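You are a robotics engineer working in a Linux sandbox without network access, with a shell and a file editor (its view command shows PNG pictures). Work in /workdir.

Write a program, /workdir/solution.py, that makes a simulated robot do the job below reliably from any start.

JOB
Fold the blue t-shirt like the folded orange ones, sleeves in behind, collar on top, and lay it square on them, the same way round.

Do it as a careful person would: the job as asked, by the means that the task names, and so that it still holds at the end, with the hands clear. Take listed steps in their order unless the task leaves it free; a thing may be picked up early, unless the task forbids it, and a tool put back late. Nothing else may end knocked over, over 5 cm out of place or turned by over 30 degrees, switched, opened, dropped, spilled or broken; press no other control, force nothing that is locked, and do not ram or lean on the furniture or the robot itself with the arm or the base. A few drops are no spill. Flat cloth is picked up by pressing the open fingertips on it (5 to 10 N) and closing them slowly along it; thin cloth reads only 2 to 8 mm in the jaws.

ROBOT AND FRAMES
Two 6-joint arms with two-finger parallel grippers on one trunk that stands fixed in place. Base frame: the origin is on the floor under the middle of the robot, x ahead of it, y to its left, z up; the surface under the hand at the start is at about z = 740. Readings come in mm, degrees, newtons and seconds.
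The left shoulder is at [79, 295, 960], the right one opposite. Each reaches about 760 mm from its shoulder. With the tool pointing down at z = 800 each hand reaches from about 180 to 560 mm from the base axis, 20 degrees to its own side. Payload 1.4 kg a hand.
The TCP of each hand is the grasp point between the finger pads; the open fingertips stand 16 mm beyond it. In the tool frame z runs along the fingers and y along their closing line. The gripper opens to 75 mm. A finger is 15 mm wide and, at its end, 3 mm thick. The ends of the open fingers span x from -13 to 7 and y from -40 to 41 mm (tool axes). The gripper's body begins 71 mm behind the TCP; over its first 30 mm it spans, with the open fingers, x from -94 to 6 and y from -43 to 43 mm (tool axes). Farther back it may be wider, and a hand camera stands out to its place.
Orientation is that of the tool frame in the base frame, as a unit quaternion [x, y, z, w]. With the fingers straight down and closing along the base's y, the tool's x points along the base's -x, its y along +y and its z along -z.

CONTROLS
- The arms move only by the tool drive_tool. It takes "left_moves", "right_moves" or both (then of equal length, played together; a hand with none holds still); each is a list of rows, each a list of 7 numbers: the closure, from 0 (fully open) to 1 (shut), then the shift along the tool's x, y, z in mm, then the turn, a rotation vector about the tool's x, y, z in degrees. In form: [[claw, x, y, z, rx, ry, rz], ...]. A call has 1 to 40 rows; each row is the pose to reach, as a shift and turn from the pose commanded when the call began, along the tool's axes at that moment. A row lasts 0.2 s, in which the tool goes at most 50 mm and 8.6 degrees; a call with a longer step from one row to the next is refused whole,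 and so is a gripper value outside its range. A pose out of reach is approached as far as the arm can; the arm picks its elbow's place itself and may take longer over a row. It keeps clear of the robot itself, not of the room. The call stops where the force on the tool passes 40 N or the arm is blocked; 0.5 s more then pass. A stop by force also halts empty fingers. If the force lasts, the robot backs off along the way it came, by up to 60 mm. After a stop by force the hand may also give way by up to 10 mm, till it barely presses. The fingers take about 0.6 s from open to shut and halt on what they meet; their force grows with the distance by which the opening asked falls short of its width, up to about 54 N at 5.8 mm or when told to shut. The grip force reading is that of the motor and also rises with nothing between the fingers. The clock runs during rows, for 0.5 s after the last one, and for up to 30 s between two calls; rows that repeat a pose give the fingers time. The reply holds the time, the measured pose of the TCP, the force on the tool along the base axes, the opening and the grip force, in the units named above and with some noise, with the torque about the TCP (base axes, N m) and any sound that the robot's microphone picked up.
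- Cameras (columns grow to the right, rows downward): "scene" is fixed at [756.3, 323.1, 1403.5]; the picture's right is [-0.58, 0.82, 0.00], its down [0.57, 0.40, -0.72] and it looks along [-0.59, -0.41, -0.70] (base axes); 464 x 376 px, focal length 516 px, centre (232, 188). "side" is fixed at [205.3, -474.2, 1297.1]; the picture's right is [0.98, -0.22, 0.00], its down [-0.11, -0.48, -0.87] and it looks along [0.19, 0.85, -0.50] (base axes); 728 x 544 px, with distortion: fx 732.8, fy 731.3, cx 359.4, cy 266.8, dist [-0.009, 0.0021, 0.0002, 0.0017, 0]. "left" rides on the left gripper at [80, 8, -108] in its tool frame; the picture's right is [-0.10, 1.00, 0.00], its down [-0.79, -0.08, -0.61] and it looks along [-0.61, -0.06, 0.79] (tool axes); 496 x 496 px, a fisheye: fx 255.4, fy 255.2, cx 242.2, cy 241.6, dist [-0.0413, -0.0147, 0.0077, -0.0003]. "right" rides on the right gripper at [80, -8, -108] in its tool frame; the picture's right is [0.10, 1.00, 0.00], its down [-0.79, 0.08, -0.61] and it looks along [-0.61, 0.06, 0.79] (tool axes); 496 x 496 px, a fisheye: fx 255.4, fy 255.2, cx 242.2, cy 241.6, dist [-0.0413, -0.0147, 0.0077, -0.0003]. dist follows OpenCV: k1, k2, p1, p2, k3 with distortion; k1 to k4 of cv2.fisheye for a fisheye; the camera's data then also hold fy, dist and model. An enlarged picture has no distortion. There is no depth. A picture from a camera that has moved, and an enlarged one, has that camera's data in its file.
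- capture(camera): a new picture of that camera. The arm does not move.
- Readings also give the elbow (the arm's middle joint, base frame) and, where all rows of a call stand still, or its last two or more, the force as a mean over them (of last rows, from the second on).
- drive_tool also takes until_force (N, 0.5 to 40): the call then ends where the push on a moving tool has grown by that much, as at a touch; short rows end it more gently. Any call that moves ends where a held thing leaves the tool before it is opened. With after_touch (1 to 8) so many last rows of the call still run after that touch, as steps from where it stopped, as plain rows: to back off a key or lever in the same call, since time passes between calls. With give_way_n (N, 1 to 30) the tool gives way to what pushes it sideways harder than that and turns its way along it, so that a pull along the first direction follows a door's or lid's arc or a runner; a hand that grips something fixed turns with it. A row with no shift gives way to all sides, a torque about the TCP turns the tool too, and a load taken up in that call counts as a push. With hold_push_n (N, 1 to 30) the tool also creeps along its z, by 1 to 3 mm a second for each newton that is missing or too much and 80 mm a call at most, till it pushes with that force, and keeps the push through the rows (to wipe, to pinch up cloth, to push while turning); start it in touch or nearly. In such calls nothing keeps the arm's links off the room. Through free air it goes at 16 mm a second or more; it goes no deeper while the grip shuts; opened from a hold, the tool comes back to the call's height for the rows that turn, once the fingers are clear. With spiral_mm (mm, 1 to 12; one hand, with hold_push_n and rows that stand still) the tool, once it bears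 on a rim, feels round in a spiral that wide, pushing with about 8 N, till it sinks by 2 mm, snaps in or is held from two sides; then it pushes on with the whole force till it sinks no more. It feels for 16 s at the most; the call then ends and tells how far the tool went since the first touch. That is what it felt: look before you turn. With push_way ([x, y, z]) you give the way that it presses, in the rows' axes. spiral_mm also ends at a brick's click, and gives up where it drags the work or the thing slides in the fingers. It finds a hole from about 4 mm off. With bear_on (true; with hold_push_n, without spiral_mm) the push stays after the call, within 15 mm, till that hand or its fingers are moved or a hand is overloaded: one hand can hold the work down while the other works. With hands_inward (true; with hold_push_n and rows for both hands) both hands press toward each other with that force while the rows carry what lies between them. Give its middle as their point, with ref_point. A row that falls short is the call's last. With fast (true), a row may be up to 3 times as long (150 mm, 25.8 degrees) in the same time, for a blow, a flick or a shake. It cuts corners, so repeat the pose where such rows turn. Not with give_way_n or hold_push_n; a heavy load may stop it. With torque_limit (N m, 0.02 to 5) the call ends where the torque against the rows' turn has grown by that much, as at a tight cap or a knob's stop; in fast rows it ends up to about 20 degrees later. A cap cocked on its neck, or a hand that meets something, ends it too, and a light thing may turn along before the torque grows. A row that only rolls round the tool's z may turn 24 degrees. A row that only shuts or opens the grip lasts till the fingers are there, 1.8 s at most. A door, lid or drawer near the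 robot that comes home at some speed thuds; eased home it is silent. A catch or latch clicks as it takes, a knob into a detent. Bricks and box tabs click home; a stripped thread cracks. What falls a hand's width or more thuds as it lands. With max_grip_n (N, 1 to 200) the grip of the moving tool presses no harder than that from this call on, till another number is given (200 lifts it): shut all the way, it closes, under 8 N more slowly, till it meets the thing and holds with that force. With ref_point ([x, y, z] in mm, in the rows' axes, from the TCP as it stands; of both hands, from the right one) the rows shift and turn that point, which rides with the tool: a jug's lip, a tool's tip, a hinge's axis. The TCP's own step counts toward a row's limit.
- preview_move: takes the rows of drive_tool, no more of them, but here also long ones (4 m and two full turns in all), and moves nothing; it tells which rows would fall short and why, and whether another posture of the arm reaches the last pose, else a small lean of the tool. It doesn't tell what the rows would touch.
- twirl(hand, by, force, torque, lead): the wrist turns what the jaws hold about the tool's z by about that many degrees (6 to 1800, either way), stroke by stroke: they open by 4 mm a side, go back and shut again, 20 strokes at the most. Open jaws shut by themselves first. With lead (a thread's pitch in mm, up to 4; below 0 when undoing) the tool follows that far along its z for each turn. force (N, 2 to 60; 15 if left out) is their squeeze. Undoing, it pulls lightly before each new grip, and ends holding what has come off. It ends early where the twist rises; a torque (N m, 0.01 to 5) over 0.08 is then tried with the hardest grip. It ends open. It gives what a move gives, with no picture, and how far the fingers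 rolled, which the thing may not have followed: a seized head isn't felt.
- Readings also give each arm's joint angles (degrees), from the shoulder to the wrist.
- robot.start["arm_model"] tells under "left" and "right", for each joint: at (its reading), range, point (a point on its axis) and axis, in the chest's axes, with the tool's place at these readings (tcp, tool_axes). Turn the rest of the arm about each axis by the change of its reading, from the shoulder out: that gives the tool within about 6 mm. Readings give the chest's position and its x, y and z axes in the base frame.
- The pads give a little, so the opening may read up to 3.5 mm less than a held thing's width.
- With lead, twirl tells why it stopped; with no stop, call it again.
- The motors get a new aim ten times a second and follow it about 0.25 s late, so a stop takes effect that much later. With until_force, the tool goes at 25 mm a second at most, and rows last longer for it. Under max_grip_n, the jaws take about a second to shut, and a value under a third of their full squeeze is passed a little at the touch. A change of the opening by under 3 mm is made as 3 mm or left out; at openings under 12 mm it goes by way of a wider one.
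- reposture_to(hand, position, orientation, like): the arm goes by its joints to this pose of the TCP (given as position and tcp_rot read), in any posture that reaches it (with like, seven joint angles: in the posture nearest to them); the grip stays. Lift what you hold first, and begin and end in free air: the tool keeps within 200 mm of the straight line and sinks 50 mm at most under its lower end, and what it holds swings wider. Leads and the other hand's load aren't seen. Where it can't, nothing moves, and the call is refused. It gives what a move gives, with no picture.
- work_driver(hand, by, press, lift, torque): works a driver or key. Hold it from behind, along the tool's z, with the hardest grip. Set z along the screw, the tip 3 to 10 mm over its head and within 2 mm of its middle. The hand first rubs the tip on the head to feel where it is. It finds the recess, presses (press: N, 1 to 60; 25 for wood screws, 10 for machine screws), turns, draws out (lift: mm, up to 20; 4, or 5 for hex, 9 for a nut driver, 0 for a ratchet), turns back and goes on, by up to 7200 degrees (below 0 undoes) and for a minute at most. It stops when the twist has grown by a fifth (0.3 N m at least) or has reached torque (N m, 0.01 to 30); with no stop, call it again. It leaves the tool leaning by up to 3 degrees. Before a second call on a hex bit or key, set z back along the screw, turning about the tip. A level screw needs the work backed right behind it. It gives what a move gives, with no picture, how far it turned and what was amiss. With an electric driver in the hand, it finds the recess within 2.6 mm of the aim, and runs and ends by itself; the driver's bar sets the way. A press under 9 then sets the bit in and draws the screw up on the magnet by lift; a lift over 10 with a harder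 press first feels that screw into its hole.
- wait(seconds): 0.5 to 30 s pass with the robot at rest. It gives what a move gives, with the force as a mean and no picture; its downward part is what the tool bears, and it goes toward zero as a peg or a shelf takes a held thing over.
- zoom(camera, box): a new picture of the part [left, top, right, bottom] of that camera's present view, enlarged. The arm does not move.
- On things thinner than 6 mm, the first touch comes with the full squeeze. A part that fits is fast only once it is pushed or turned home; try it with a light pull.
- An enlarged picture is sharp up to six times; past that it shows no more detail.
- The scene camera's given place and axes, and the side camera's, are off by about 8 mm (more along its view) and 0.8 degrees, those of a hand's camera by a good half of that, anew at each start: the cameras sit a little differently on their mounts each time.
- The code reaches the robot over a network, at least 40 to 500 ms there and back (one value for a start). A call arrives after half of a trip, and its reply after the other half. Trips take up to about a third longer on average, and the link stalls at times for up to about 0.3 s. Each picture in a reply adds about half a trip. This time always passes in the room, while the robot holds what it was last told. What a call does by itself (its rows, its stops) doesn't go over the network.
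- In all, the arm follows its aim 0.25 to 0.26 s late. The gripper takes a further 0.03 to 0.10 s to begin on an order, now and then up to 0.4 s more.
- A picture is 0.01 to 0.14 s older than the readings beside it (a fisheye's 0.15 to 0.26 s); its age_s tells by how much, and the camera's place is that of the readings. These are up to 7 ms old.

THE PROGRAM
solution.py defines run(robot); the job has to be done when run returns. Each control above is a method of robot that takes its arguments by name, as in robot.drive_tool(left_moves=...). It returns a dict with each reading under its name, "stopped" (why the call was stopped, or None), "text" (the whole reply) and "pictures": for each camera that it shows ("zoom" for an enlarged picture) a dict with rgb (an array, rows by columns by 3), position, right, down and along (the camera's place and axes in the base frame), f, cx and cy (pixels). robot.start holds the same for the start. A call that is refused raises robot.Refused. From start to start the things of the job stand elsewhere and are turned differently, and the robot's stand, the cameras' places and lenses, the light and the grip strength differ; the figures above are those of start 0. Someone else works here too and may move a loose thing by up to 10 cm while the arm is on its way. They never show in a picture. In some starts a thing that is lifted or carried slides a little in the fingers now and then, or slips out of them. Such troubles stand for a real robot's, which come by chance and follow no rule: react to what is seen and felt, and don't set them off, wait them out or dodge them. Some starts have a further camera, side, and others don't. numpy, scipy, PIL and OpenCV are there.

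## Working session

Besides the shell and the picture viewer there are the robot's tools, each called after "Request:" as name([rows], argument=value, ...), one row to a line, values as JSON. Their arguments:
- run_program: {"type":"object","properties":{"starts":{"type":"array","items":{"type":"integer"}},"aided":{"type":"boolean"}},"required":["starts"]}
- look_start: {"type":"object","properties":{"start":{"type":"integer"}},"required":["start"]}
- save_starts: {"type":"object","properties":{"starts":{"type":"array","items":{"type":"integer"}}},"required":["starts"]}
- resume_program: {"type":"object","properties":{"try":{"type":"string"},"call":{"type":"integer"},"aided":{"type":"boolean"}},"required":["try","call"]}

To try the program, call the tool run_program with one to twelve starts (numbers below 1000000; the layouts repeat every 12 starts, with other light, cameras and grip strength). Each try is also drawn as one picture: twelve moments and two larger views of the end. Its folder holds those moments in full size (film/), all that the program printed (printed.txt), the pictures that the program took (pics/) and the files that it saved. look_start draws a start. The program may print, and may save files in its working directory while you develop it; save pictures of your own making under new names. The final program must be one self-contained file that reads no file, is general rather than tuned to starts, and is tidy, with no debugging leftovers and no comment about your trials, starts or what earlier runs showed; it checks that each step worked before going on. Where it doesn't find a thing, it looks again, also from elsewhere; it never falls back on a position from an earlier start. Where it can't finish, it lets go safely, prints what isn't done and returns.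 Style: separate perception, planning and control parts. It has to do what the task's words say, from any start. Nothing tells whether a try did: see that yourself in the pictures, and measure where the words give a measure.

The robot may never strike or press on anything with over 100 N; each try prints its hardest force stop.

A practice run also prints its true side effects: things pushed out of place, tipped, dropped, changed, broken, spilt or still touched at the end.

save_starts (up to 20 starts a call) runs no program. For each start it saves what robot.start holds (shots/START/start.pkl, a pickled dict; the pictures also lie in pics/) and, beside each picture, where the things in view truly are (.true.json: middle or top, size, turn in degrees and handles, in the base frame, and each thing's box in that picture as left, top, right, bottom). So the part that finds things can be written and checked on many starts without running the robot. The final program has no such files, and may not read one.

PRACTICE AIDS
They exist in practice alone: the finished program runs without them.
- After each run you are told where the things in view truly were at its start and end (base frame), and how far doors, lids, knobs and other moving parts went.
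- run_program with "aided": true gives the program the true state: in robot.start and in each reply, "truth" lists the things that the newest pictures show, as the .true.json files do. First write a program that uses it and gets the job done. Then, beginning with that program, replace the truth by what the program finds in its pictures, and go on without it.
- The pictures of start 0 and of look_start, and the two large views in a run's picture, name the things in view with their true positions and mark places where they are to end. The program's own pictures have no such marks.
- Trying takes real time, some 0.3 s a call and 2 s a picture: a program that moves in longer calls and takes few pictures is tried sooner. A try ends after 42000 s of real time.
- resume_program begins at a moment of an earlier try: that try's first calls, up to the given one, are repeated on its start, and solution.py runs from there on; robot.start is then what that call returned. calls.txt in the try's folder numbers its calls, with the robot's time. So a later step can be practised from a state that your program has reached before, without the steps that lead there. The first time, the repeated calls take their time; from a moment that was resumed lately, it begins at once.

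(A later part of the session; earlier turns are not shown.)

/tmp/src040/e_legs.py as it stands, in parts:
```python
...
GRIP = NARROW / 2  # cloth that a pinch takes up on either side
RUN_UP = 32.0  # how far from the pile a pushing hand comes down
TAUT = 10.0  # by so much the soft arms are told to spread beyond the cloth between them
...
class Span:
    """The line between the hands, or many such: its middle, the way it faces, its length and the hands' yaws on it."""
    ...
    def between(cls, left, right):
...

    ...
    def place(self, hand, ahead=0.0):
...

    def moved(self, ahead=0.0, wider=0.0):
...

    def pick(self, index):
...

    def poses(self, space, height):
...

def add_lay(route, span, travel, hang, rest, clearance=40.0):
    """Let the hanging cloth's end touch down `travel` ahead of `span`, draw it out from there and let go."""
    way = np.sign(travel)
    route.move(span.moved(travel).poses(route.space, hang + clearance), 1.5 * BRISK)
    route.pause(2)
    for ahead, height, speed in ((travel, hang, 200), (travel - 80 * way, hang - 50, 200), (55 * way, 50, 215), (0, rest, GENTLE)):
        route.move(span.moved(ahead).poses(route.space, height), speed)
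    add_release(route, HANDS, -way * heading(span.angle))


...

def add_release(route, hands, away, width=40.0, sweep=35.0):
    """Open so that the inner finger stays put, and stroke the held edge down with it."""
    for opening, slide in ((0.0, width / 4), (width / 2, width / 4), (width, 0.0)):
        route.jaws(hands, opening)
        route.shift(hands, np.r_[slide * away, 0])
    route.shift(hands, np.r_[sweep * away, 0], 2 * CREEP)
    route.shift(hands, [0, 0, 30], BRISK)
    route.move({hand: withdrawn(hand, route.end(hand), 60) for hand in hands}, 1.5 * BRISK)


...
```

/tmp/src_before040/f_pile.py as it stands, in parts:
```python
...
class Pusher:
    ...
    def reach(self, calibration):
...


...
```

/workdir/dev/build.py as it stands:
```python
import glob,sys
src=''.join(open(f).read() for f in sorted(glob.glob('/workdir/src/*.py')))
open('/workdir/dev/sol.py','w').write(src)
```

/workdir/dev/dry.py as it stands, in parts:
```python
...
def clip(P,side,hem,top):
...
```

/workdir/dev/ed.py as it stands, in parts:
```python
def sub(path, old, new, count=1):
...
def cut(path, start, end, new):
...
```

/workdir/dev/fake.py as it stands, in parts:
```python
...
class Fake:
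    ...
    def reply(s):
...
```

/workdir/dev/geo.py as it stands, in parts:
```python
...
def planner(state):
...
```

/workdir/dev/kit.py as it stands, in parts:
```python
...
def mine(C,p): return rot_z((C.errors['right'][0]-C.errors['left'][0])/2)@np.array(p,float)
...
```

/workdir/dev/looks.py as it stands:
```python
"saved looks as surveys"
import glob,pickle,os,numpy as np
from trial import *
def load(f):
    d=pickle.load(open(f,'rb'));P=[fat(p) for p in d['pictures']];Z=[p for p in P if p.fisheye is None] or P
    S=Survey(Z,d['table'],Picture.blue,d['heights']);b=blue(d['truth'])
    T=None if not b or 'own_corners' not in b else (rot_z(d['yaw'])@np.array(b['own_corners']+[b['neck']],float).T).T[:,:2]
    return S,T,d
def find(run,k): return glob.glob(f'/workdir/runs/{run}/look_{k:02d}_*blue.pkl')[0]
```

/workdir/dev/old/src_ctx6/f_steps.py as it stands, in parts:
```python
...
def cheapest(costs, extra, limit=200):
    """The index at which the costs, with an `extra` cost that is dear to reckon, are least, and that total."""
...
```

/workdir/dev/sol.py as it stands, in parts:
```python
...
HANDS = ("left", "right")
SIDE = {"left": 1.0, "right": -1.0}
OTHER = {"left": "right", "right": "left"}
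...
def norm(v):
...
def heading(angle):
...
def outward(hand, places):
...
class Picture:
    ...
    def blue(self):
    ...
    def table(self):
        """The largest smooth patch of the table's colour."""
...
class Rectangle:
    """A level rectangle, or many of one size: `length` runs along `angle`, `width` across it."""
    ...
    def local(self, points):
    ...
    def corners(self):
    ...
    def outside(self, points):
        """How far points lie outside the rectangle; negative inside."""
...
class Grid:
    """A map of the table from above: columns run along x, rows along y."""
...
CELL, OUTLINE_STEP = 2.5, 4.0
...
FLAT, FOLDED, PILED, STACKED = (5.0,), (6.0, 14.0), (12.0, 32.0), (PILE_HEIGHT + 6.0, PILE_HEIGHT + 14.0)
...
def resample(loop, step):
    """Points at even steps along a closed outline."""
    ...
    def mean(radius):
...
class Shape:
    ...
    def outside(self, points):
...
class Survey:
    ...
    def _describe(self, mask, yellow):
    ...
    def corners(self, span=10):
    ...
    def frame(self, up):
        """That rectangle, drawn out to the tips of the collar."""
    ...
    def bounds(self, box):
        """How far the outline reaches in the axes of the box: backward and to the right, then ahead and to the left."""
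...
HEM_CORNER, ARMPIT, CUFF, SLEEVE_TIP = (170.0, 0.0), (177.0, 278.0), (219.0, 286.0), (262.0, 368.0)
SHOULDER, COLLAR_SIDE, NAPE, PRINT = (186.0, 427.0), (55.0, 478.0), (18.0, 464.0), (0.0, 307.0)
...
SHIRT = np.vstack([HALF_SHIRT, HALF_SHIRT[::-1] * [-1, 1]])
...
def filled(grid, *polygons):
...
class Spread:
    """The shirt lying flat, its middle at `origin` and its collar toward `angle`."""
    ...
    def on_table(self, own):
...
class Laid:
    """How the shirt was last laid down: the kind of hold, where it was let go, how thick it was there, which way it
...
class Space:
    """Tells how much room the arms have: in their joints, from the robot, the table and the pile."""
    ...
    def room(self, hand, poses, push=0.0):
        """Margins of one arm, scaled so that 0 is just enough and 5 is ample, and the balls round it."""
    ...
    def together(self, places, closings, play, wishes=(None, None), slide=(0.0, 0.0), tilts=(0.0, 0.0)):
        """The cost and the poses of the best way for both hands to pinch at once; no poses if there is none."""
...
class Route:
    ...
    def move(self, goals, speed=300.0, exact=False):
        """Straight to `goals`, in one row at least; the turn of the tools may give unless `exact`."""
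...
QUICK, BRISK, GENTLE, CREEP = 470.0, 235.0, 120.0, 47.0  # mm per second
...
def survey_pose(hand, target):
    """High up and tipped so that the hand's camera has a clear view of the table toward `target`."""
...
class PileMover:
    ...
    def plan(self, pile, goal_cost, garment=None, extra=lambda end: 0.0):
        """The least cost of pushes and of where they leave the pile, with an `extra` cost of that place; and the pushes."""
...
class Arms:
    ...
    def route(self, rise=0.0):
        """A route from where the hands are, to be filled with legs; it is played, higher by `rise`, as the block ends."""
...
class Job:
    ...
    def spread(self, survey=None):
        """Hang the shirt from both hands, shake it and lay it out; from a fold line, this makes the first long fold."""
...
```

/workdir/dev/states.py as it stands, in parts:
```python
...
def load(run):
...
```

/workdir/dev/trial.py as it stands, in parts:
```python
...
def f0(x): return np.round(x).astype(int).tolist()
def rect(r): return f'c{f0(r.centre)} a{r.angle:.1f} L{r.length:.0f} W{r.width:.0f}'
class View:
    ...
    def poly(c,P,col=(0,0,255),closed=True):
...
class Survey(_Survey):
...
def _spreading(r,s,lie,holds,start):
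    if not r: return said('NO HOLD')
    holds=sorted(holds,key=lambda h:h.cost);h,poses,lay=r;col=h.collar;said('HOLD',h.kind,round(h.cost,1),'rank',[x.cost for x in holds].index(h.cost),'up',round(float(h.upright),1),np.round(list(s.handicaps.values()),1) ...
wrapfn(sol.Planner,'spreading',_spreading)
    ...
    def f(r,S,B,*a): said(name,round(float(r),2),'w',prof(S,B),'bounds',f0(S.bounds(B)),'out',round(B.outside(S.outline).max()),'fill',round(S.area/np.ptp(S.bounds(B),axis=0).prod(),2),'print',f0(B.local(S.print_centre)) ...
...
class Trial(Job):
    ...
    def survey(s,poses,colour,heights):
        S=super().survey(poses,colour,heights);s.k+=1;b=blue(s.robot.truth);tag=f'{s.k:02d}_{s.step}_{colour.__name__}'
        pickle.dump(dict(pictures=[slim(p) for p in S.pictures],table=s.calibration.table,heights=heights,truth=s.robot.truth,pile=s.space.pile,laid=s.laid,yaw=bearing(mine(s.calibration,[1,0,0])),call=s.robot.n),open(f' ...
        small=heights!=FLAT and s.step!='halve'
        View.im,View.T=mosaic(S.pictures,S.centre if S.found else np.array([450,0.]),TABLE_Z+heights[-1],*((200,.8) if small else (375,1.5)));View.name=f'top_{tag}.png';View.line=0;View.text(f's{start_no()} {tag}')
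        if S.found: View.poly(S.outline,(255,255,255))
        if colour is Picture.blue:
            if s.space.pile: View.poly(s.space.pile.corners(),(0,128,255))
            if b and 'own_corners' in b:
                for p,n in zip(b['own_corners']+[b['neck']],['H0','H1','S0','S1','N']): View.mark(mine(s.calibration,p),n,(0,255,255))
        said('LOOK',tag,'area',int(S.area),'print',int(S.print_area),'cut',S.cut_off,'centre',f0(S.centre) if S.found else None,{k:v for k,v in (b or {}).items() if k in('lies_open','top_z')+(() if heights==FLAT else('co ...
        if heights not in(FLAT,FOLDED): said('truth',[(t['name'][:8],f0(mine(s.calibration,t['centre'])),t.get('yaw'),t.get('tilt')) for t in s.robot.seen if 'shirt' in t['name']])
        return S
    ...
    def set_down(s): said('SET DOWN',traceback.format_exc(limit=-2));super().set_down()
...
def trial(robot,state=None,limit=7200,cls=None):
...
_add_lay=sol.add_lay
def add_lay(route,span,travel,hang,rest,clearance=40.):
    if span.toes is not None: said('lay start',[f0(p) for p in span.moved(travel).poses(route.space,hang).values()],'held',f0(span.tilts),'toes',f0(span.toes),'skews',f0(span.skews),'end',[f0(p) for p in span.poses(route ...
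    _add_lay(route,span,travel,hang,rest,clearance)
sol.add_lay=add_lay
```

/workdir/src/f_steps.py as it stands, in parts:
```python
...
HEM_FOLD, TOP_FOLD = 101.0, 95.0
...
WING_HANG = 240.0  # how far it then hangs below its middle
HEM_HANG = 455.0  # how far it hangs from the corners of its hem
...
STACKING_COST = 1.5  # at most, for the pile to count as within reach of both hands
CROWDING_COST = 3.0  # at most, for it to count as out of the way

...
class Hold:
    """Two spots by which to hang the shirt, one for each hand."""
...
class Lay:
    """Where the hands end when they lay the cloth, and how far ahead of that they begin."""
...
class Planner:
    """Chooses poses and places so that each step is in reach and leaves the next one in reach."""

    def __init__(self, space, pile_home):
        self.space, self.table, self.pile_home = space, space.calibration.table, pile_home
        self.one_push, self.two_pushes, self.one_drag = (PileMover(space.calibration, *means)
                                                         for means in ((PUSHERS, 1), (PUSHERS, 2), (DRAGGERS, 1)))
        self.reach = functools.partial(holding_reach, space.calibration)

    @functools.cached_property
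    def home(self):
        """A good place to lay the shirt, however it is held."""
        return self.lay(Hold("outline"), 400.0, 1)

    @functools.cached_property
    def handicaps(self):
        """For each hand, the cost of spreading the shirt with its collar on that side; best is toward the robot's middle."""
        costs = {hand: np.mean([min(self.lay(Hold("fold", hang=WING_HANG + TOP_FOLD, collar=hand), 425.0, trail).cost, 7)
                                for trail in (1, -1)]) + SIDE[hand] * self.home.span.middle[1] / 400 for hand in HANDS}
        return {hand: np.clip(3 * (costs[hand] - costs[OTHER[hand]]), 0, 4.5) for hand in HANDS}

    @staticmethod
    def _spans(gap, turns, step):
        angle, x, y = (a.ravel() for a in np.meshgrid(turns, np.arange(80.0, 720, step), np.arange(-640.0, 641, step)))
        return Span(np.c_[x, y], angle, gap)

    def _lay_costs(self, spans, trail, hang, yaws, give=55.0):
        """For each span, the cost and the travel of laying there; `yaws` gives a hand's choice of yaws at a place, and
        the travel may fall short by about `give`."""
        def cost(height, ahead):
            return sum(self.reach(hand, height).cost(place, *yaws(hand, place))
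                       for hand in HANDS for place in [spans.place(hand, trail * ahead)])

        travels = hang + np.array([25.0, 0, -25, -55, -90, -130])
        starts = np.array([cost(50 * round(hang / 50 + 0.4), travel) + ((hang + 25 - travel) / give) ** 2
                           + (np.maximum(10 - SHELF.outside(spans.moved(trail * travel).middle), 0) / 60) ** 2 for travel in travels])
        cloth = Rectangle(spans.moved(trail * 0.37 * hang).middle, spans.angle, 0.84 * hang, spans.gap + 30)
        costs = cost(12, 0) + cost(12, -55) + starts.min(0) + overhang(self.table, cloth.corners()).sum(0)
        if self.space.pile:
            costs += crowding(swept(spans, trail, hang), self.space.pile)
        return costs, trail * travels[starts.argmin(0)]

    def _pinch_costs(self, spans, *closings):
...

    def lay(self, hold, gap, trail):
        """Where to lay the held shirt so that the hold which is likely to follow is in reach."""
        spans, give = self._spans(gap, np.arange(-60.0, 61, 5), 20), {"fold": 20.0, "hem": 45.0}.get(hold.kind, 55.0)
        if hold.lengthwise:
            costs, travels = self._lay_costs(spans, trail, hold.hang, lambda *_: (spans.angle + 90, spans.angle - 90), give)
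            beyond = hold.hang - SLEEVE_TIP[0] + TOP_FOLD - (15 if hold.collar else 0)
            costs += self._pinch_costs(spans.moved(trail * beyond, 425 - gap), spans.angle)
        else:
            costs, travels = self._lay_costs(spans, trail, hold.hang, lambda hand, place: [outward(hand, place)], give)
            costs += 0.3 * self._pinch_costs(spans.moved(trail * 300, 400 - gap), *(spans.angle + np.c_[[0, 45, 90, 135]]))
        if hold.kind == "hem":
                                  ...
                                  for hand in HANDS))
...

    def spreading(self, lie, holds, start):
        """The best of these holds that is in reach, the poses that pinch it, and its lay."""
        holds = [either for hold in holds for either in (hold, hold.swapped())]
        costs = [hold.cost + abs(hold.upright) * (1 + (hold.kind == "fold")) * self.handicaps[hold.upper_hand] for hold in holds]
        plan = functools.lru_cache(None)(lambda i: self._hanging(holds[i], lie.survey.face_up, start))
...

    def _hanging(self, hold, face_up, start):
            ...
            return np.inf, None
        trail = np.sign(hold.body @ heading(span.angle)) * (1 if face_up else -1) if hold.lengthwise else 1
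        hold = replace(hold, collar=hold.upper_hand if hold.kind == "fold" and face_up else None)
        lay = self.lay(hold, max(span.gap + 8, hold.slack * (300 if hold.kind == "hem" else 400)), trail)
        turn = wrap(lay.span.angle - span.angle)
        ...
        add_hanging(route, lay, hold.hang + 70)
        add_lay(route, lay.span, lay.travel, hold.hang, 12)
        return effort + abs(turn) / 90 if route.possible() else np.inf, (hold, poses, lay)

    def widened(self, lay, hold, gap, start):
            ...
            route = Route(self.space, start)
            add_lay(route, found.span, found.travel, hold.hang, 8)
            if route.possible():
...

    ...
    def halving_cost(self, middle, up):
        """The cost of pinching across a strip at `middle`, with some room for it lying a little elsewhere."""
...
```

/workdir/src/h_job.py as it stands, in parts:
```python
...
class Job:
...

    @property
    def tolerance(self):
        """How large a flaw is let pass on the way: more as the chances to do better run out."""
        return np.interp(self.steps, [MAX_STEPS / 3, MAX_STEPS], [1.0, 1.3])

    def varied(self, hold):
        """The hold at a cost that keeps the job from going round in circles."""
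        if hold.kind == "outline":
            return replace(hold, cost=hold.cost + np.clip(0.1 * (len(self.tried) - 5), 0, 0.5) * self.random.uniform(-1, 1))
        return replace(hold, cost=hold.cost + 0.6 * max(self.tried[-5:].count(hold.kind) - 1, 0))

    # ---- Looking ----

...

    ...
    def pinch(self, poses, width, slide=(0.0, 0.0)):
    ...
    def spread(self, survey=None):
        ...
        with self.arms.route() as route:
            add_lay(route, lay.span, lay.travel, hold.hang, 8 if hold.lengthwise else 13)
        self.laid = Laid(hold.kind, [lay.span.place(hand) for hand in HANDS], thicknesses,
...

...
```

```bash
cd /workdir/dev; cat > /tmp/e.py <<'E'
from ed import *
cut('f_steps.py','''    @functools.cached_property
    def handicaps''','''    @staticmethod
    def _spans''','''    @functools.cached_property
    def handicaps(self):
        """For each hand, the cost of spreading the shirt with its collar on that side; best is toward the robot's middle."""
        costs = {hand: np.mean([min(self.lay(Hold("fold", hang=WING_HANG + TOP_FOLD, collar=hand), 425.0, trail).cost, 7)
                                for trail in (1, -1)]) + SIDE[hand] * self.home.span.middle[1] / 400 for hand in HANDS}
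        return {hand: np.clip(3 * (costs[hand] - costs[OTHER[hand]]), 0, TURNABOUT_COST) for hand in HANDS}

''')
sub('f_steps.py','CROWDING_COST = 3.0','TURNABOUT_COST = 3.0  # of a shirt that has to be hung by its hem to get its collar to the other side\nCROWDING_COST = 3.0')
sub('f_steps.py','''    def _lay_costs(self, spans, trail, hang, yaws, give=55.0):''','''    def _lay_costs(self, spans, trail, hang, yaws, give=55.0, stroke=STROKE):''')
sub('f_steps.py','cost(12, 0) + cost(12, -55) +','cost(12, 0) + cost(12, -20 - stroke) +')
cut('f_steps.py','    def lay(self, hold, gap, trail):','    def spreading(','''    def _sequels(self, hold, spans, trail):
        """Where the hands may pinch next after a lay at these spans, with the play that they have there and a cost."""
        if hold.kind == "hem":
            across = spans.angle + 90 * SIDE[min(HANDS, key=self.handicaps.get)]
            return [(Span(spans.place(hand, 5 - gap / 2), across, gap), 30, (410 - gap) / 35) for hand in HANDS for gap in (410, 385, 360)]
        if hold.kind == "seam" and self.handicaps[hold.upper_hand] > TURNABOUT_COST / 2:
            hem = spans.moved(wider=10).place(OTHER[hold.upper_hand], 140 * trail)
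            return [(Span(hem, spans.angle + turn, 290), 60, 0.0) for turn in (90, -90)]
        if hold.lengthwise:
            beyond = hold.hang - SLEEVE_TIP[0] + TOP_FOLD - (15 if hold.collar else 0)
            return [(spans.moved(trail * beyond, 425 - spans.gap), 0, 0.0)]
        return [(spans.moved(trail * 300, 320 - spans.gap), 60, 0.0)]

    def lay(self, hold, gap, trail):
        """Where to lay the held shirt so that the hold which is likely to follow is in reach."""
        spans = self._spans(gap, np.arange(-60.0, 61, 5), 20)
        costs, travels = self._lay_costs(spans, trail, hold.hang, lambda hand, place: (
            (spans.angle + 90, spans.angle - 90) if hold.lengthwise else [outward(hand, place)]),
            {"fold": 20.0, "hem": 25.0}.get(hold.kind, 55.0), hold.stroke)
        sequels = self._sequels(hold, spans, trail)
        reaches = np.array([extra + self._pinch_costs(after, *(after.angle + np.c_[-play:play + 1:30])) for after, play, extra in sequels])
        costs += (0.3 if hold.kind == "outline" else 1.0) * reaches.min(0)

        def closeness(i):
            """What it costs besides that the arms come close to each other in the next pinch."""
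            if hold.collar:
                middle = spans.pick(i).moved(trail * (TOP_FOLD - GRIP)).middle
                return min(self.halving_cost(middle, spans.angle[i] + 90 * SIDE[hold.collar]), 7.0)
            if len(sequels) == 1:
                return 0.0
            return min(cheapest(reaches[:, i] - reaches[:, i].min(), lambda k: self._pinch_cost(sequels[k][0].pick(i), sequels[k][1]) / 3, 3)[1], 4.0)

        index, cost = cheapest(costs, closeness, 1500 if hold.collar else 100)
        return Lay(spans.pick(index), travels[index], cost)

    def _pinch_cost(self, span, play):
        return self.space.together([span.place(hand) for hand in HANDS], [span.angle] * 2, play)[0]

''')
sub('f_steps.py','''    @property
    def upper_hand(self):''','''    @property
    def stroke(self):
        return 0.0 if self.kind == "hem" else STROKE

    def trail(self, face_up):
        """Whether the shirt is to trail ahead of the hands (1) or toward the robot (-1), from where they have more room."""
        if self.lengthwise:
            return np.sign(self.body @ heading(Span.between(*self.spots).angle)) * (1 if face_up else -1)
        return -1 if self.kind == "hem" else 1

    @property
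    def upper_hand(self):''')
sub('f_steps.py','''        trail = np.sign(hold.body @ heading(span.angle)) * (1 if face_up else -1) if hold.lengthwise else 1
''','')
sub('f_steps.py','''(300 if hold.kind == "hem" else 400)), trail)''','''(290 if hold.kind == "hem" else 400)), hold.trail(face_up))''')
sub('f_steps.py','(1 + (hold.kind == "fold"))','(1 + 2 * (hold.kind == "fold"))')
sub('f_steps.py','add_lay(route, lay.span, lay.travel, hold.hang, 12)','add_lay(route, lay.span, lay.travel, hold.hang, 12, stroke=hold.stroke)')
sub('f_steps.py','add_lay(route, found.span, found.travel, hold.hang, 8)','add_lay(route, found.span, found.travel, hold.hang, 8, stroke=hold.stroke)')
sub('h_job.py','8 if hold.lengthwise else 13)','8 if hold.lengthwise else 13, stroke=hold.stroke)')
sub('e_legs.py','def add_lay(route, span, travel, hang, rest, clearance=40.0):','def add_lay(route, span, travel, hang, rest, clearance=40.0, stroke=STROKE):')
sub('e_legs.py','''        route.move(span.moved(ahead).poses(route.space, height), speed)
    add_release(route, HANDS, -way * heading(span.angle))''','''        route.move(span.moved(ahead).poses(route.space, height), speed)
    add_release(route, HANDS, -way * heading(span.angle), stroke)''')
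sub('e_legs.py','def add_release(route, hands, away, width=40.0, sweep=35.0):','def add_release(route, hands, away, stroke=STROKE, width=40.0):')
sub('e_legs.py','np.r_[sweep * away, 0]','np.r_[stroke * away, 0]')
sub('e_legs.py','RUN_UP = 32.0','STROKE = 35.0  # how far a hand that has let go strokes the held edge flat\nRUN_UP = 32.0')
sub('/workdir/dev/trial.py','def add_lay(route,span,travel,hang,rest,clearance=40.):','def add_lay(route,span,travel,hang,rest,*a,**k):')
sub('/workdir/dev/trial.py','_add_lay(route,span,travel,hang,rest,clearance)','_add_lay(route,span,travel,hang,rest,*a,**k)')
E
PYTHONPATH=. python3 /tmp/e.py; python3 build.py
cat > hh.py <<'E'
"hem lay and what follows per layout"
from geo import *
ST={}
for d in sorted(glob.glob('/workdir/runs/03[238]_start*')+glob.glob('/workdir/runs/040_start*')):
    s=sorted(glob.glob(d+'/state_*'))
    if s: ST[int(d.split('start')[1])%12]=s[0][14:-4]
def setup(n):
    d=pickle.load(open(f'/workdir/runs/{ST[n]}.pkl','rb'));home=d['pile']
    if n==5: d=pickle.load(open(sorted(glob.glob('/workdir/runs/040_start89/state_*'))[-1],'rb'))
    sp=Space(d['calibration'],d['pile']);return Planner(sp,home),d
def L(l): return f'{f0(l.span.middle)} {l.span.angle:.0f} T{l.travel:.0f} c{l.cost:.1f}'
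def one(n):
    P,d=setup(n);t=time.time();H=P.handicaps;out=[f'== {n} H {np.round(list(H.values()),1)} home {L(P.home)} {time.time()-t:.0f}s'];bad=max(HANDS,key=H.get)
    for name,h,gap,tr in[('hem',Hold('hem',hang=HEM_HANG),285,-1)]+[('bad',Hold('seam',upright=1 if bad=='right' else -1,hang=393),420,tr) for tr in(1,-1)]:
        t=time.time();l=P.lay(h,gap,tr);out.append(f'   {name} {L(l)} next {[round(float(P._pinch_cost(s,p)),1) for s,p,e in P._sequels(h,l.span,tr)]} {time.time()-t:.0f}s')
    return '\n'.join(out)
if __name__=='__main__':
    from multiprocessing import Pool
    with Pool(2) as p:
        for x in p.imap(one,map(int,sys.argv[1:])): print(x)
E
time OMP_NUM_THREADS=1 python3 hh.py 0 1 2 3 4 5 6 7 8 9 10 11
```

```text
== 0 H [3. 0.] home [300, 160] -5 T385 c3.0 28s
   hem [660, 60] 5 T-480 c0.8 next [2.3, 2.5, 2.1, inf, inf, inf] 3s
   bad [320, 160] -5 T418 c0.2 next [0.6, 1.2] 3s
   bad [580, 160] -5 T-418 c0.2 next [0.5, 1.0] 1s
== 1 H [2.3 0. ] home [300, 160] -5 T385 c2.9 35s
   hem [660, 20] 5 T-480 c0.7 next [2.0, 1.6, 1.1, inf, inf, inf] 3s
   bad [320, 180] -5 T418 c0.2 next [0.6, 0.9] 4s
   bad [580, 180] -5 T-418 c0.2 next [0.6, 0.8] 1s
== 2 H [3. 0.] home [300, 20] 0 T385 c4.0 31s
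   hem [680, 0] 0 T-480 c1.2 next [3.5, 2.9, 3.7, inf, inf, inf] 3s
   bad [340, 120] -5 T418 c0.2 next [0.7, inf] 5s
   bad [580, 160] -5 T-418 c0.3 next [0.6, 1.4] 1s
== 3 H [3. 0.] home [340, 60] 0 T350 c4.4 27s
   hem [680, 20] 0 T-480 c1.2 next [3.3, inf, inf, inf, inf, inf] 2s
   bad [320, 160] -5 T418 c0.2 next [0.6, 1.2] 3s
   bad [580, 160] -5 T-418 c0.2 next [0.5, 1.0] 1s
== 4 H [0. 3.] home [320, -280] 10 T350 c7.2 18s
   hem [640, -220] 25 T-480 c1.4 next [3.1, 2.2, 2.2, inf, inf, inf] 3s
   bad [340, -360] 15 T338 c3.2 next [2.2, 2.0] 2s
   bad [540, -240] 30 T-418 c9.9 next [inf, inf] 1s
== 5 H [3. 0.] home [320, 260] -10 T350 c7.4 18s
   hem [660, 180] -20 T-480 c1.5 next [inf, inf, inf, 3.6, 2.4, 2.5] 3s
   bad [340, 280] -10 T368 c1.5 next [1.3, 1.7] 2s
   bad [560, 280] -10 T-418 c2.3 next [2.9, inf] 1s
== 6 H [2.6 0. ] home [300, 160] -5 T385 c3.2 36s
   hem [680, -40] 5 T-480 c0.9 next [2.3, 1.2, 1.2, inf, inf, inf] 3s
   bad [320, 160] -5 T418 c0.2 next [0.6, 1.2] 4s
   bad [580, 180] -5 T-418 c0.3 next [0.9, 1.0] 1s
== 7 H [0.5 0. ] home [300, 160] -5 T385 c2.8 38s
   hem [660, 0] 5 T-480 c0.6 next [1.8, 1.4, 1.0, inf, inf, inf] 3s
   bad [340, 60] 0 T418 c0.0 next [0.0] 2s
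   bad [580, 160] -5 T-418 c0.0 next [0.0] 0s
== 8 H [0. 3.] home [320, -200] 5 T350 c6.3 18s
   hem [640, -120] 30 T-480 c1.6 next [inf, 2.4, 2.3, inf, inf, inf] 3s
   bad [340, -280] 10 T368 c1.7 next [2.0, 1.6] 2s
   bad [560, -280] 10 T-418 c2.4 next [inf, 3.0] 0s
== 9 H [3. 0.] home [300, 60] 0 T385 c3.1 25s
   hem [660, 60] 5 T-480 c2.0 next [inf, 3.1, 2.3, inf, inf, inf] 3s
   bad [320, 160] -5 T418 c0.2 next [0.6, 1.2] 3s
   bad [580, 160] -5 T-418 c0.3 next [0.6, 1.0] 0s
== 10 H [3. 0.] home [300, 160] -5 T385 c3.2 24s
   hem [660, 140] -10 T-480 c1.8 next [inf, inf, inf, inf, 3.2, 2.1] 3s
   bad [320, 180] -5 T418 c0.2 next [0.6, 0.9] 3s
   bad [580, 160] -5 T-418 c0.2 next [0.5, 1.0] 1s
== 11 H [3. 0.] home [300, 160] -5 T385 c2.6 22s
   hem [640, 180] -10 T-480 c0.7 next [inf, inf, inf, 2.1, 2.1, 2.2] 3s
   bad [320, 160] -5 T418 c0.2 next [0.6, 1.1] 2s
   bad [580, 180] -5 T-418 c0.2 next [0.7, 0.9] 1s
real	3m22.305s
user	6m2.423s
sys	0m25.646s
```

```bash
cd /workdir/dev; cat > /tmp/e.py <<'E'
from ed import *
cut('f_steps.py','''    @functools.cached_property
    def handicaps''','''    @staticmethod
    def _spans''','''    @functools.cached_property
    def collar_hand(self):
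        """The side on which the collar has to lie for the folds; as a rule that toward the robot's middle."""
        def cost(hand):
            lays = [self.lay(Hold("fold", hang=WING_HANG + TOP_FOLD, collar=hand), 425.0, trail) for trail in (1, -1)]
            return np.mean([min(lay.cost, 7) for lay in lays]) + SIDE[hand] * self.home.span.middle[1] / 300

        return min(HANDS, key=cost)

    def handicap(self, hold):
        """The cost of a hold that leaves the collar on the other side."""
        return (hold.upper_hand != self.collar_hand) * abs(hold.upright) * TURNABOUT_COST * (3 if hold.kind == "fold" else 1)

''')
sub('f_steps.py','SIDE[min(HANDS, key=self.handicaps.get)]','SIDE[self.collar_hand]')
sub('f_steps.py','self.handicaps[hold.upper_hand] > TURNABOUT_COST / 2','self.handicap(hold)')
sub('f_steps.py','hold.cost + abs(hold.upright) * (1 + 2 * (hold.kind == "fold")) * self.handicaps[hold.upper_hand]','hold.cost + self.handicap(hold)')
sub('f_steps.py','''    def _pinch_cost(self, span, play):
        return self.space.together([span.place(hand) for hand in HANDS], [span.angle] * 2, play)[0]
''','''    def _pinch_cost(self, span, play):
        """The cost of both hands pinching at this span, with some room for the cloth lying a little elsewhere."""
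        return np.mean([min(self.space.together([span.place(hand, off) for hand in HANDS], [span.angle] * 2, play)[0], 12)
                        for off in (-18, 18)])
''')
sub('/workdir/dev/trial.py','np.round(list(s.handicaps.values()),1)','[s.collar_hand[0]]')
sub('/workdir/dev/hh.py',"H=P.handicaps;out=[f'== {n} H {np.round(list(H.values()),1)} home","out=[f'== {n} H {P.collar_hand} home")
sub('/workdir/dev/hh.py',"max(HANDS,key=H.get)","OTHER[P.collar_hand]")
E
PYTHONPATH=. python3 /tmp/e.py; python3 build.py
cat > syn.py <<'E'
"dry run of the spreading chain on synthetic outlines: syn.py layouts"
from hh import *
from fake import Fake
HH=np.array([(160,0),(165,270),(200,290),(215,390),(165,440),(55,472),(18,462)]);HH=np.vstack([HH,HH[::-1]*[-1,1]])
SS=np.array([(165,0),(165,270),(255,300),(255,335)]);SS=np.vstack([SS,SS[::-1]*[-1,1]])
def synth(table,poly,pr):
    S=object.__new__(trial._Survey);c=table.corners();S.grid=g=Grid(np.maximum(c.min(0)-60,[-250,-1100]),np.minimum(c.max(0)+60,[1100,1100]),CELL)
    S._describe(filled(g,poly)&(table.outside(g.points)<12),norm(g.points-pr)<46 if pr is not None else g.points[...,0]>1e6);S.shadows=[np.zeros((0,2))];return S
class Syn(Job):
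    def __init__(s,n,seed):
        P,d=setup(n);s.fake=F=Fake(0);F.verbose=False;F.p=dict(zip(HANDS,d['aims']));F.start.update(F.reply());super().__init__(F)
        s.calibration=s.arms.calibration=s.space.calibration=d['calibration'];s.space.pile=d['pile'];s.arms.row=d['row'];s.pile_home=P.pile_home;s.planner=Planner(s.space,s.pile_home);s.out=[f'== {n}'];s.rng=np.random.default_rng(seed)
        s.planner.clearing=lambda g:[];old=s.planner.spreading
        def sp(*a):
            s.plan=r=old(*a)
            s.out.append(f'  {r[0].kind} {r[0].cost:.1f} up{r[0].upright:.0f} gap {norm(r[0].spots[0]-r[0].spots[1]):.0f} {[f0(p[[0,1,3,4]]) for p in r[1].values()]} lay {L(r[2])}' if r else '  NONE');return r
        s.planner.spreading=sp
    def look_at_shirt(s,heights=FLAT):
        with s.arms.route() as r: r.move({h:survey_pose(h,s.whereabouts) for h in HANDS},QUICK)
        return s.S
    def pull_taut(s,span,height): return span.gap+5
    def set(s,sp,poly,up):
        sp=Spread(sp.origin+s.rng.normal(0,10,2),sp.angle+s.rng.normal(0,2));s.up=up;s.S=synth(s.calibration.table,sp.on_table(poly),sp.on_table(PRINT) if up else None)
    def ss(s,up):
        l=s.planner.lay(Hold('outline'),480,1);s.laid=Laid('outline',[l.span.place(h) for h in HANDS],[4,4],heading(l.span.angle));s.set(Spread(l.span.moved(50).middle,l.span.angle+180),SS,up)
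    def lengthwise(s,span,trail,upper,out):
        sp=Spread(span.moved(trail*(out-GRIP)).middle,span.angle+90*SIDE[upper]);side=-np.sign(sp.across@heading(span.angle))*trail
        s.set(sp,np.c_[side*np.minimum(side*resample(SHIRT,4)[:,0],out),resample(SHIRT,4)[:,1]],True)
    def bad(s):
        b=OTHER[s.planner.collar_hand];l=s.planner.lay(Hold('seam',upright=1 if b=='right' else -1,hang=393),420,1)
        s.laid=Laid('seam',[l.span.place(h) for h in HANDS],[4,4],heading(l.span.angle));s.lengthwise(l.span,1,b,145)
    def chain(s):
        for k in range(4):
            try: nxt=s.spread()
            except Failure as e: s.out.append(f'  FAIL {e}');s.set_down();return
            if nxt==s.tuck or not s.plan: return
            h=s.plan[0];span=Span.between(*s.laid.ends)
            if h.kind=='hem': s.set(Spread(span.moved(-215).middle,span.angle+180),HH,s.up)
            elif h.kind=='seam': s.lengthwise(span,np.sign(s.plan[2].travel),h.upper_hand,145)
            else: return
def run1(n):
    J=Syn(n,n);t=time.time()
    for f in(lambda:J.ss(n%2),J.bad): J.out.append(' -');f();J.chain()
    return '\n'.join(J.out)+f' {time.time()-t:.0f}s'
if __name__=='__main__':
    from multiprocessing import Pool
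    with Pool(2) as p:
        for x in p.imap(run1,map(int,sys.argv[1:])): print(x)
E
time OMP_NUM_THREADS=1 python3 syn.py 2 3 4 5 8 9 10 11
```

```text
NO ROOM point 4/31 L4 -30.9 [[203, 584, 1173, 84, 26, 7], [109, 232, 1173, -32, -30, 53]] from [[351, 574, 1203, 80, 43, -30], [259, 231, 1203, -41, -17, 63]] to [[602, 446, 838, 75, 28, -8], [519, 72, 838, -65, -17, 22]]
== 2
 -
  hem 2.6 up-0 gap 292 [[594, 157, 27, 20], [590, -134, -36, 25]] lay [680, 0] 0 T-480 c1.2
  seam 1.9 up1 gap 377 [[658, 146, -30, 45], [281, 146, -30, 0]] lay [580, 160] -5 T-393 c0.2
  fold 0.4 up1 gap 422 [[349, 228, 92, 0], [365, -194, 92, 0]] lay [360, 180] 0 T364 c2.2
 -
  hem 2.8 up0 gap 276 [[305, -68, 42, 0], [580, -94, 79, 30]] lay [680, 0] 0 T-480 c1.2
  seam 1.8 up1 gap 406 [[680, 139, -30, 45], [274, 139, -30, 0]] lay [340, 60] 0 T418 c0.0
  fold 0.1 up1 gap 423 [[587, 323, 72, 15], [532, -97, 82, 10]] lay [520, 220] 0 T-364 c2.8 54s
== 3
 -
  hem 2.6 up-0 gap 290 [[622, 259, 40, 25], [599, -31, -7, 35]] lay [660, 140] -10 T-480 c2.1
  seam 1.9 up1 gap 363 [[634, -3, -40, 45], [276, 60, -30, 0]] lay [580, 160] -5 T-393 c0.2
  fold 0.5 up1 gap 422 [[341, 221, -90, 0], [340, -201, 90, 0]] lay [360, 60] 10 T364 c2.0
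 -
  hem 2.8 up-0 gap 276 [[598, -83, -52, 45], [323, -55, 17, 15]] lay [660, 140] -10 T-480 c2.1
  seam 1.5 up1 gap 409 [[688, 158, -10, 45], [279, 158, 150, 45]] lay [300, 60] 0 T418 c0.0
  fold 0.1 up1 gap 425 [[523, 284, 93, 0], [546, -140, 103, 0]] lay [500, 220] 0 T-364 c3.9 51s
== 4
 -
  hem 2.6 up-0 gap 290 [[540, -101, -75, 40], [583, -388, -37, 15]] lay [640, -220] 25 T-480 c3.1
  seam 2.0 up-1 gap 373 [[222, -262, -131, 45], [549, -84, 29, 25]] lay [340, -320] 15 T368 c1.3
  fold 0.1 up-1 gap 426 [[502, -49, -77, 25], [598, -464, -77, 30]] lay [520, -300] 35 T-364 c7.0
 -
  hem 2.8 up-0 gap 275 [[269, -177, -38, 10], [530, -92, 44, 35]] lay [640, -200] 25 T-480 c3.1
  seam 2.2 up-1 gap 394 [[241, -254, -125, 40], [598, -87, 25, 40]] lay [540, -260] 30 T-418 c1.5
  fold 0.1 up-1 gap 424 [[269, -218, -59, 20], [487, -582, -59, 10]] lay [360, -340] 15 T364 c7.2 39s
== 5
 -
  hem 2.6 up-0 gap 292 [[596, 386, 28, 15], [567, 96, 68, 45]] lay [660, 200] -20 T-480 c1.9
  seam 1.5 up1 gap 404 [[616, 60, -30, 45], [237, 198, 140, 45]] lay [540, 340] -15 T-418 c0.0
  fold 0.1 up1 gap 424 [[368, 603, 78, 0], [279, 188, 78, 15]] lay [360, 220] 0 T364 c2.6
 -
  hem 2.8 up-0 gap 275 [[571, 35, -51, 40], [302, 94, 23, 10]] lay [660, 180] -20 T-480 c1.9
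  seam 2.7 up1 gap 364 [[606, 53, -20, 40], [264, 177, 140, 45]] lay [540, 340] -15 T-418 c0.0
  FAIL the arms have no room for this move 41s
== 8
 -
  hem 2.6 up-0 gap 291 [[567, -96, -73, 45], [580, -387, -41, 15]] lay [660, -200] 20 T-480 c1.8
  seam 2.0 up-1 gap 330 [[230, -209, -146, 45], [532, -77, 24, 25]] lay [340, -240] 10 T393 c0.7
  fold 0.1 up-1 gap 424 [[479, 22, -72, 5], [611, -381, -72, 30]] lay [520, -320] 25 T-364 c7.0
 -
  hem 2.8 up-0 gap 277 [[308, -77, -34, 10], [581, -31, 53, 40]] lay [660, -180] 20 T-480 c1.8
  seam 1.8 up-1 gap 411 [[246, -183, -130, 45], [632, -42, 30, 45]] lay [540, -260] 20 T-418 c0.5
  fold 0.1 up-1 gap 424 [[266, -151, -68, 5], [422, -545, -68, 0]] lay [360, -200] 0 T364 c2.9 39s
== 9
 -
  hem 2.6 up-0 gap 292 [[570, 256, 63, 5], [553, -35, -8, 25]] lay [660, 140] -10 T-480 c2.2
  seam 1.9 up1 gap 366 [[642, -6, -40, 45], [282, 58, -30, 0]] lay [580, 160] -5 T-393 c0.2
  fold 0.8 up1 gap 424 [[362, 442, 86, 0], [331, 19, 86, 0]] lay [360, 200] 0 T364 c2.2
 -
  hem 2.8 up0 gap 277 [[294, -126, 52, 0], [570, -136, 83, 25]] lay [660, 60] 5 T-480 c2.2
  seam 2.2 up1 gap 370 [[652, 199, -15, 45], [283, 166, -25, 0]] lay [320, 120] -5 T418 c0.0
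  fold 0.1 up1 gap 423 [[556, 360, 87, 0], [530, -62, 87, 15]] lay [500, 180] -5 T-364 c3.8 47s
== 10
 -
  hem 2.6 up-0 gap 291 [[574, 268, 39, 10], [541, -21, 87, 25]] lay [660, 120] -10 T-480 c1.8
  seam 1.9 up1 gap 386 [[644, -26, -30, 45], [264, 41, -40, 0]] lay [320, 80] 0 T418 c0.0
  fold 0.1 up1 gap 424 [[550, 311, 90, 0], [548, -113, 90, 15]] lay [500, 200] 0 T-364 c2.5
 -
  hem 2.8 up0 gap 274 [[283, -123, 49, 0], [555, -154, 86, 15]] lay [660, 120] -10 T-480 c1.8
  seam 1.9 up1 gap 375 [[634, 5, -30, 45], [265, 70, -40, 0]] lay [580, 160] -5 T-418 c0.0
  fold 0.8 up1 gap 425 [[358, 429, 83, 0], [307, 7, 83, 0]] lay [360, 140] 5 T364 c1.9 51s
== 11
 -
  hem 2.6 up-0 gap 289 [[576, 324, 41, 10], [565, 35, 1, 35]] lay [660, 140] -15 T-480 c0.8
  seam 1.5 up1 gap 409 [[622, 0, -25, 45], [227, 106, 145, 45]] lay [580, 160] -5 T-418 c0.0
  fold 0.1 up1 gap 421 [[375, 395, 88, 0], [359, -25, 88, 0]] lay [360, 140] 0 T364 c2.3
 -
  hem 2.8 up-0 gap 276 [[548, -67, -41, 30], [274, -41, 29, 5]] lay [660, 140] -15 T-480 c0.8
  seam 1.8 up1 gap 408 [[627, 42, -20, 40], [225, 113, 150, 45]] lay [580, 160] -5 T-418 c0.0
  fold 0.1 up1 gap 421 [[381, 408, 86, 0], [351, -12, 86, 0]] lay [360, 140] 0 T364 c2.3 48s
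real	3m10.881s
user	5m52.945s
sys	0m14.474s
```

```bash
cd /workdir/dev; cat > /tmp/g.py <<'E'
import sys;sys.path.insert(0,'/workdir/dev')
from hh import *
def one(n):
    P,d=setup(n);m=Map(P,.42);F=Planner(Space(P.space.calibration),None);out=[f'{n} {rect(P.table)} pile {rect(P.space.pile)}']
    for Q in(P,F):
        for tr in(1,-1):
            l=Q.lay(Hold('fold',hang=339,collar=P.collar_hand),432,tr);mid,up=l.span.moved(tr*(TOP_FOLD-GRIP)).middle,l.span.angle+90*SIDE[P.collar_hand];out.append(f'  {L(l)} M1 {Q.halving_cost(mid,up):.1f}')
            if Q is P: m.box(Rectangle(mid,up,467,185),(255,0,0) if tr>0 else (255,0,255),1)
    sg=SIDE[P.collar_hand]
    for x in range(280,561,40):
        for y in range(-360,81,40):
            for a in range(15,121,15):
                p=np.array([x,sg*y*1.]);S=Rectangle(p,sg*a,467,185)
                if P.table.outside(S.corners()).max()<25 and P.halving_cost(p,sg*a)<4: m.poly([p,p+18*heading(sg*a)],(0,130,0),1)
    m.box(P.berth,(0,0,255),1)
    return '\n'.join(out),m.im
from multiprocessing import Pool
with Pool(2) as p: R=p.map(one,[4,5,8])
print('\n'.join(r[0] for r in R));cv2.imwrite('/tmp/m.png',np.hstack([r[1] for r in R]))
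E
time OMP_NUM_THREADS=1 python3 /tmp/g.py
```

```text
4 c[434, -490] a44.1 L1313 W719 pile c[108, -586] a-68.2 L255 W223
  [360, -340] 15 T364 c7.2 M1 inf
  [520, -300] 35 T-364 c7.0 M1 inf
  [360, -340] 15 T364 c7.2 M1 inf
  [500, -380] 25 T-364 c7.0 M1 inf
5 c[529, 317] a43.6 L706 W1303 pile c[747, -215] a49.0 L239 W259
  [360, 220] 0 T364 c2.7 M1 2.4
  [500, 240] 5 T-364 c6.2 M1 2.3
  [360, 220] 0 T364 c2.7 M1 2.4
  [500, 240] 5 T-364 c6.2 M1 2.3
8 c[321, -534] a45.5 L1303 W710 pile c[104, -690] a-31.3 L247 W225
  [360, -200] 0 T364 c2.9 M1 2.4
  [520, -260] 35 T-364 c7.0 M1 inf
  [360, -200] 0 T364 c2.9 M1 2.4
  [480, -360] 15 T-364 c7.0 M1 inf
real	2m49.196s
user	4m34.014s
sys	0m7.225s
```

View /tmp/m.png

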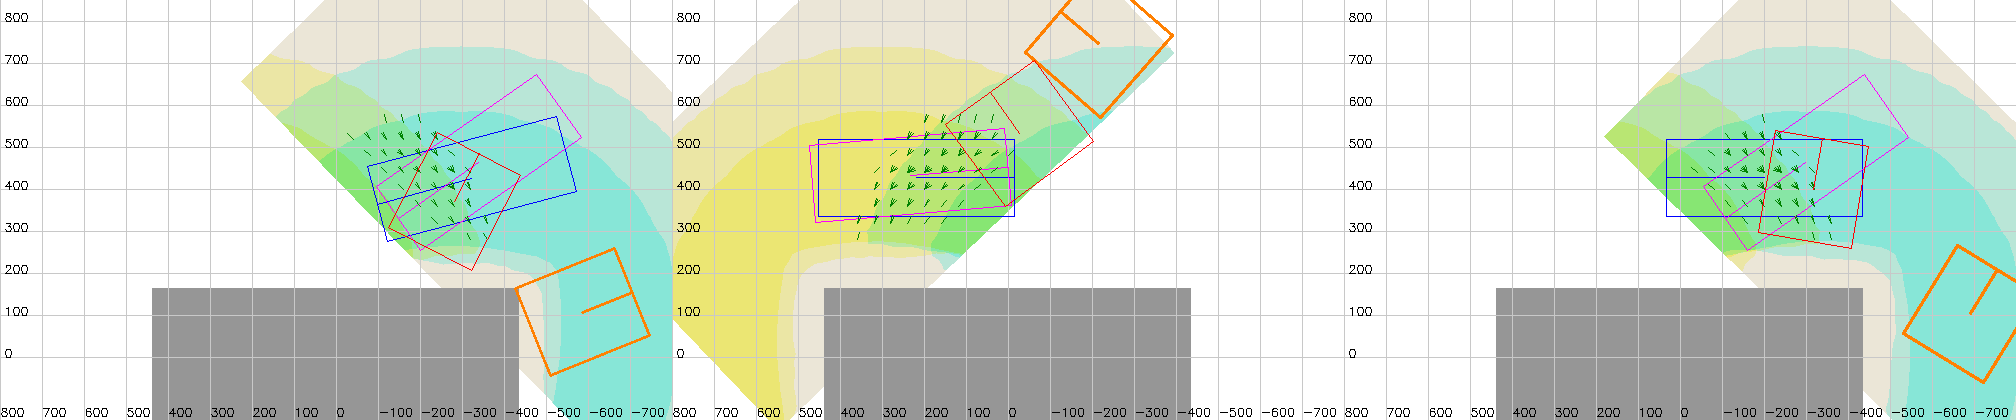

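```bash
cd /workdir/dev; cat > /tmp/g.py <<'E'
import sys;sys.path.insert(0,'/workdir/dev')
from looks import *
import trial,re;trial.said=lambda *a:0
I=[]
for f in sorted(glob.glob('/workdir/runs/0[34][80]_start*/look_*inspect*')):
    S,T,d=load(f);b=blue(d['truth']);C=np.array(b['corners'])[:,:2];P=d['pile'];B=S.frame(P.along)
    cal=pickle.load(open(sorted(glob.glob(os.path.dirname(f)+'/state_*'))[0],'rb'))['calibration'];M=np.array([mine(cal,c)[:2] for c in b['corners']])
    print(f[14:25],'mine',f0(np.ptp(S.bounds(B),axis=0)),'truth sides',f0(norm(C-np.roll(C,1,0))),'local',f0(B.local(M)),'outside',f0(S.shape.outside(M)),b['top_z'],b['lies_open'],'pile',f0([P.length,P.width]))
    I.append(cv2.resize(cv2.imread(f.replace('look_','top_')[:-3]+'png'),(330,330),interpolation=cv2.INTER_AREA))
I+=[0*I[0]]*(12-len(I));cv2.imwrite('/tmp/m.png',np.vstack([np.hstack(I[:6]),np.hstack(I[6:12])]))
E
OMP_NUM_THREADS=1 python3 /tmp/g.py; grep END ../runs/040_start94/log.txt | cut -c1-1200
```

```text
038_start73 mine [250, 233] truth sides [182, 218, 233, 230] local [[-110, -105], [107, -125], [113, 108], [-115, 77]] outside [1, 26, -9, -9] 816.0 0.3 pile [243, 214]
038_start78 mine [246, 226] truth sides [195, 219, 208, 219] local [[-111, -100], [108, -103], [107, 106], [-113, 95]] outside [3, 3, 1, 0] 815.0 0.28 pile [244, 214]
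038_start81 mine [229, 232] truth sides [187, 211, 239, 226] local [[-107, -88], [100, -130], [115, 109], [-111, 99]] outside [5, 26, 5, -2] 813.0 0.29 pile [246, 214]
038_start82 mine [236, 220] truth sides [195, 217, 208, 211] local [[-91, -93], [126, -110], [118, 98], [-92, 102]] outside [6, 26, 19, -5] 818.0 0.29 pile [242, 216]
040_start84 mine [246, 242] truth sides [213, 225, 219, 216] local [[-107, -116], [118, -116], [111, 102], [-106, 97]] outside [7, 15, 10, -3] 822.0 0.3 pile [240, 212]
040_start85 mine [235, 218] truth sides [192, 212, 224, 232] local [[-104, -102], [106, -125], [117, 99], [-115, 89]] outside [11, 21, 12, -6] 816.0 0.29 pile [242, 212]
040_start87 mine [234, 236] truth sides [185, 225, 230, 205] local [[-122, -85], [101, -109], [102, 121], [-101, 99]] outside [0, 0, 26, -3] 816.0 0.29 pile [248, 218]
040_start90 mine [239, 246] truth sides [199, 223, 231, 236] local [[-120, -98], [102, -119], [116, 112], [-120, 101]] outside [2, 2, 13, 2] 814.0 0.3 pile [245, 214]
040_start93 mine [236, 223] truth sides [179, 212, 204, 210] local [[-119, -94], [92, -108], [94, 95], [-116, 85]] outside [8, 9, -14, -1] 826.0 0.26 pile [242, 215]
040_start94 mine [234, 222] truth sides [181, 210, 233, 212] local [[-100, -89], [106, -130], [114, 104], [-98, 93]] outside [3, 23, 4, -9] 820.0 0.28 pile [242, 217]
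040_start95 mine [231, 242] truth sides [190, 203, 229, 206] local [[-94, -100], [108, -115], [99, 114], [-106, 90]] outside [2, 23, -7, -3] 823.0 0.27 pile [243, 213]
>> END [{'name': 'blue t-shirt', 'centre': [458.0, -347.0, 796.0], 'corners': [[388.0, -466.0, 792.0], [594.0, -424.0, 784.0], [511.0, -206.0, 795.0], [320.0, -298.0, 790.0]], 'top_z': 820.0, 'own_corners': [[533.0, -270.0, 783.0], [591.0, -371.0, 792.0], [529.0, -313.0, 793.0], [499.0, -322.0, 793.0]], 'lies_open': 0.28, 'neck': [558.0, -304.0, 783.0]}, {'name': 'folded orange t-shirt', 'centre': [469.0, -329.0, 771.0], 'size': [215.0, 244.0, 21.0], 'yaw': -65.0, 'tilt': 0, 'foot_top_z': [761.0, 781.0]}, {'name': 'folded orange t-shirt', 'centre': [466.0, -327.0, 750.0], 'size': [215.0, 244.0, 21.0], 'yaw': -68.0, 'tilt': 0, 'foot_top_z': [738.0, 762.0]}]
```

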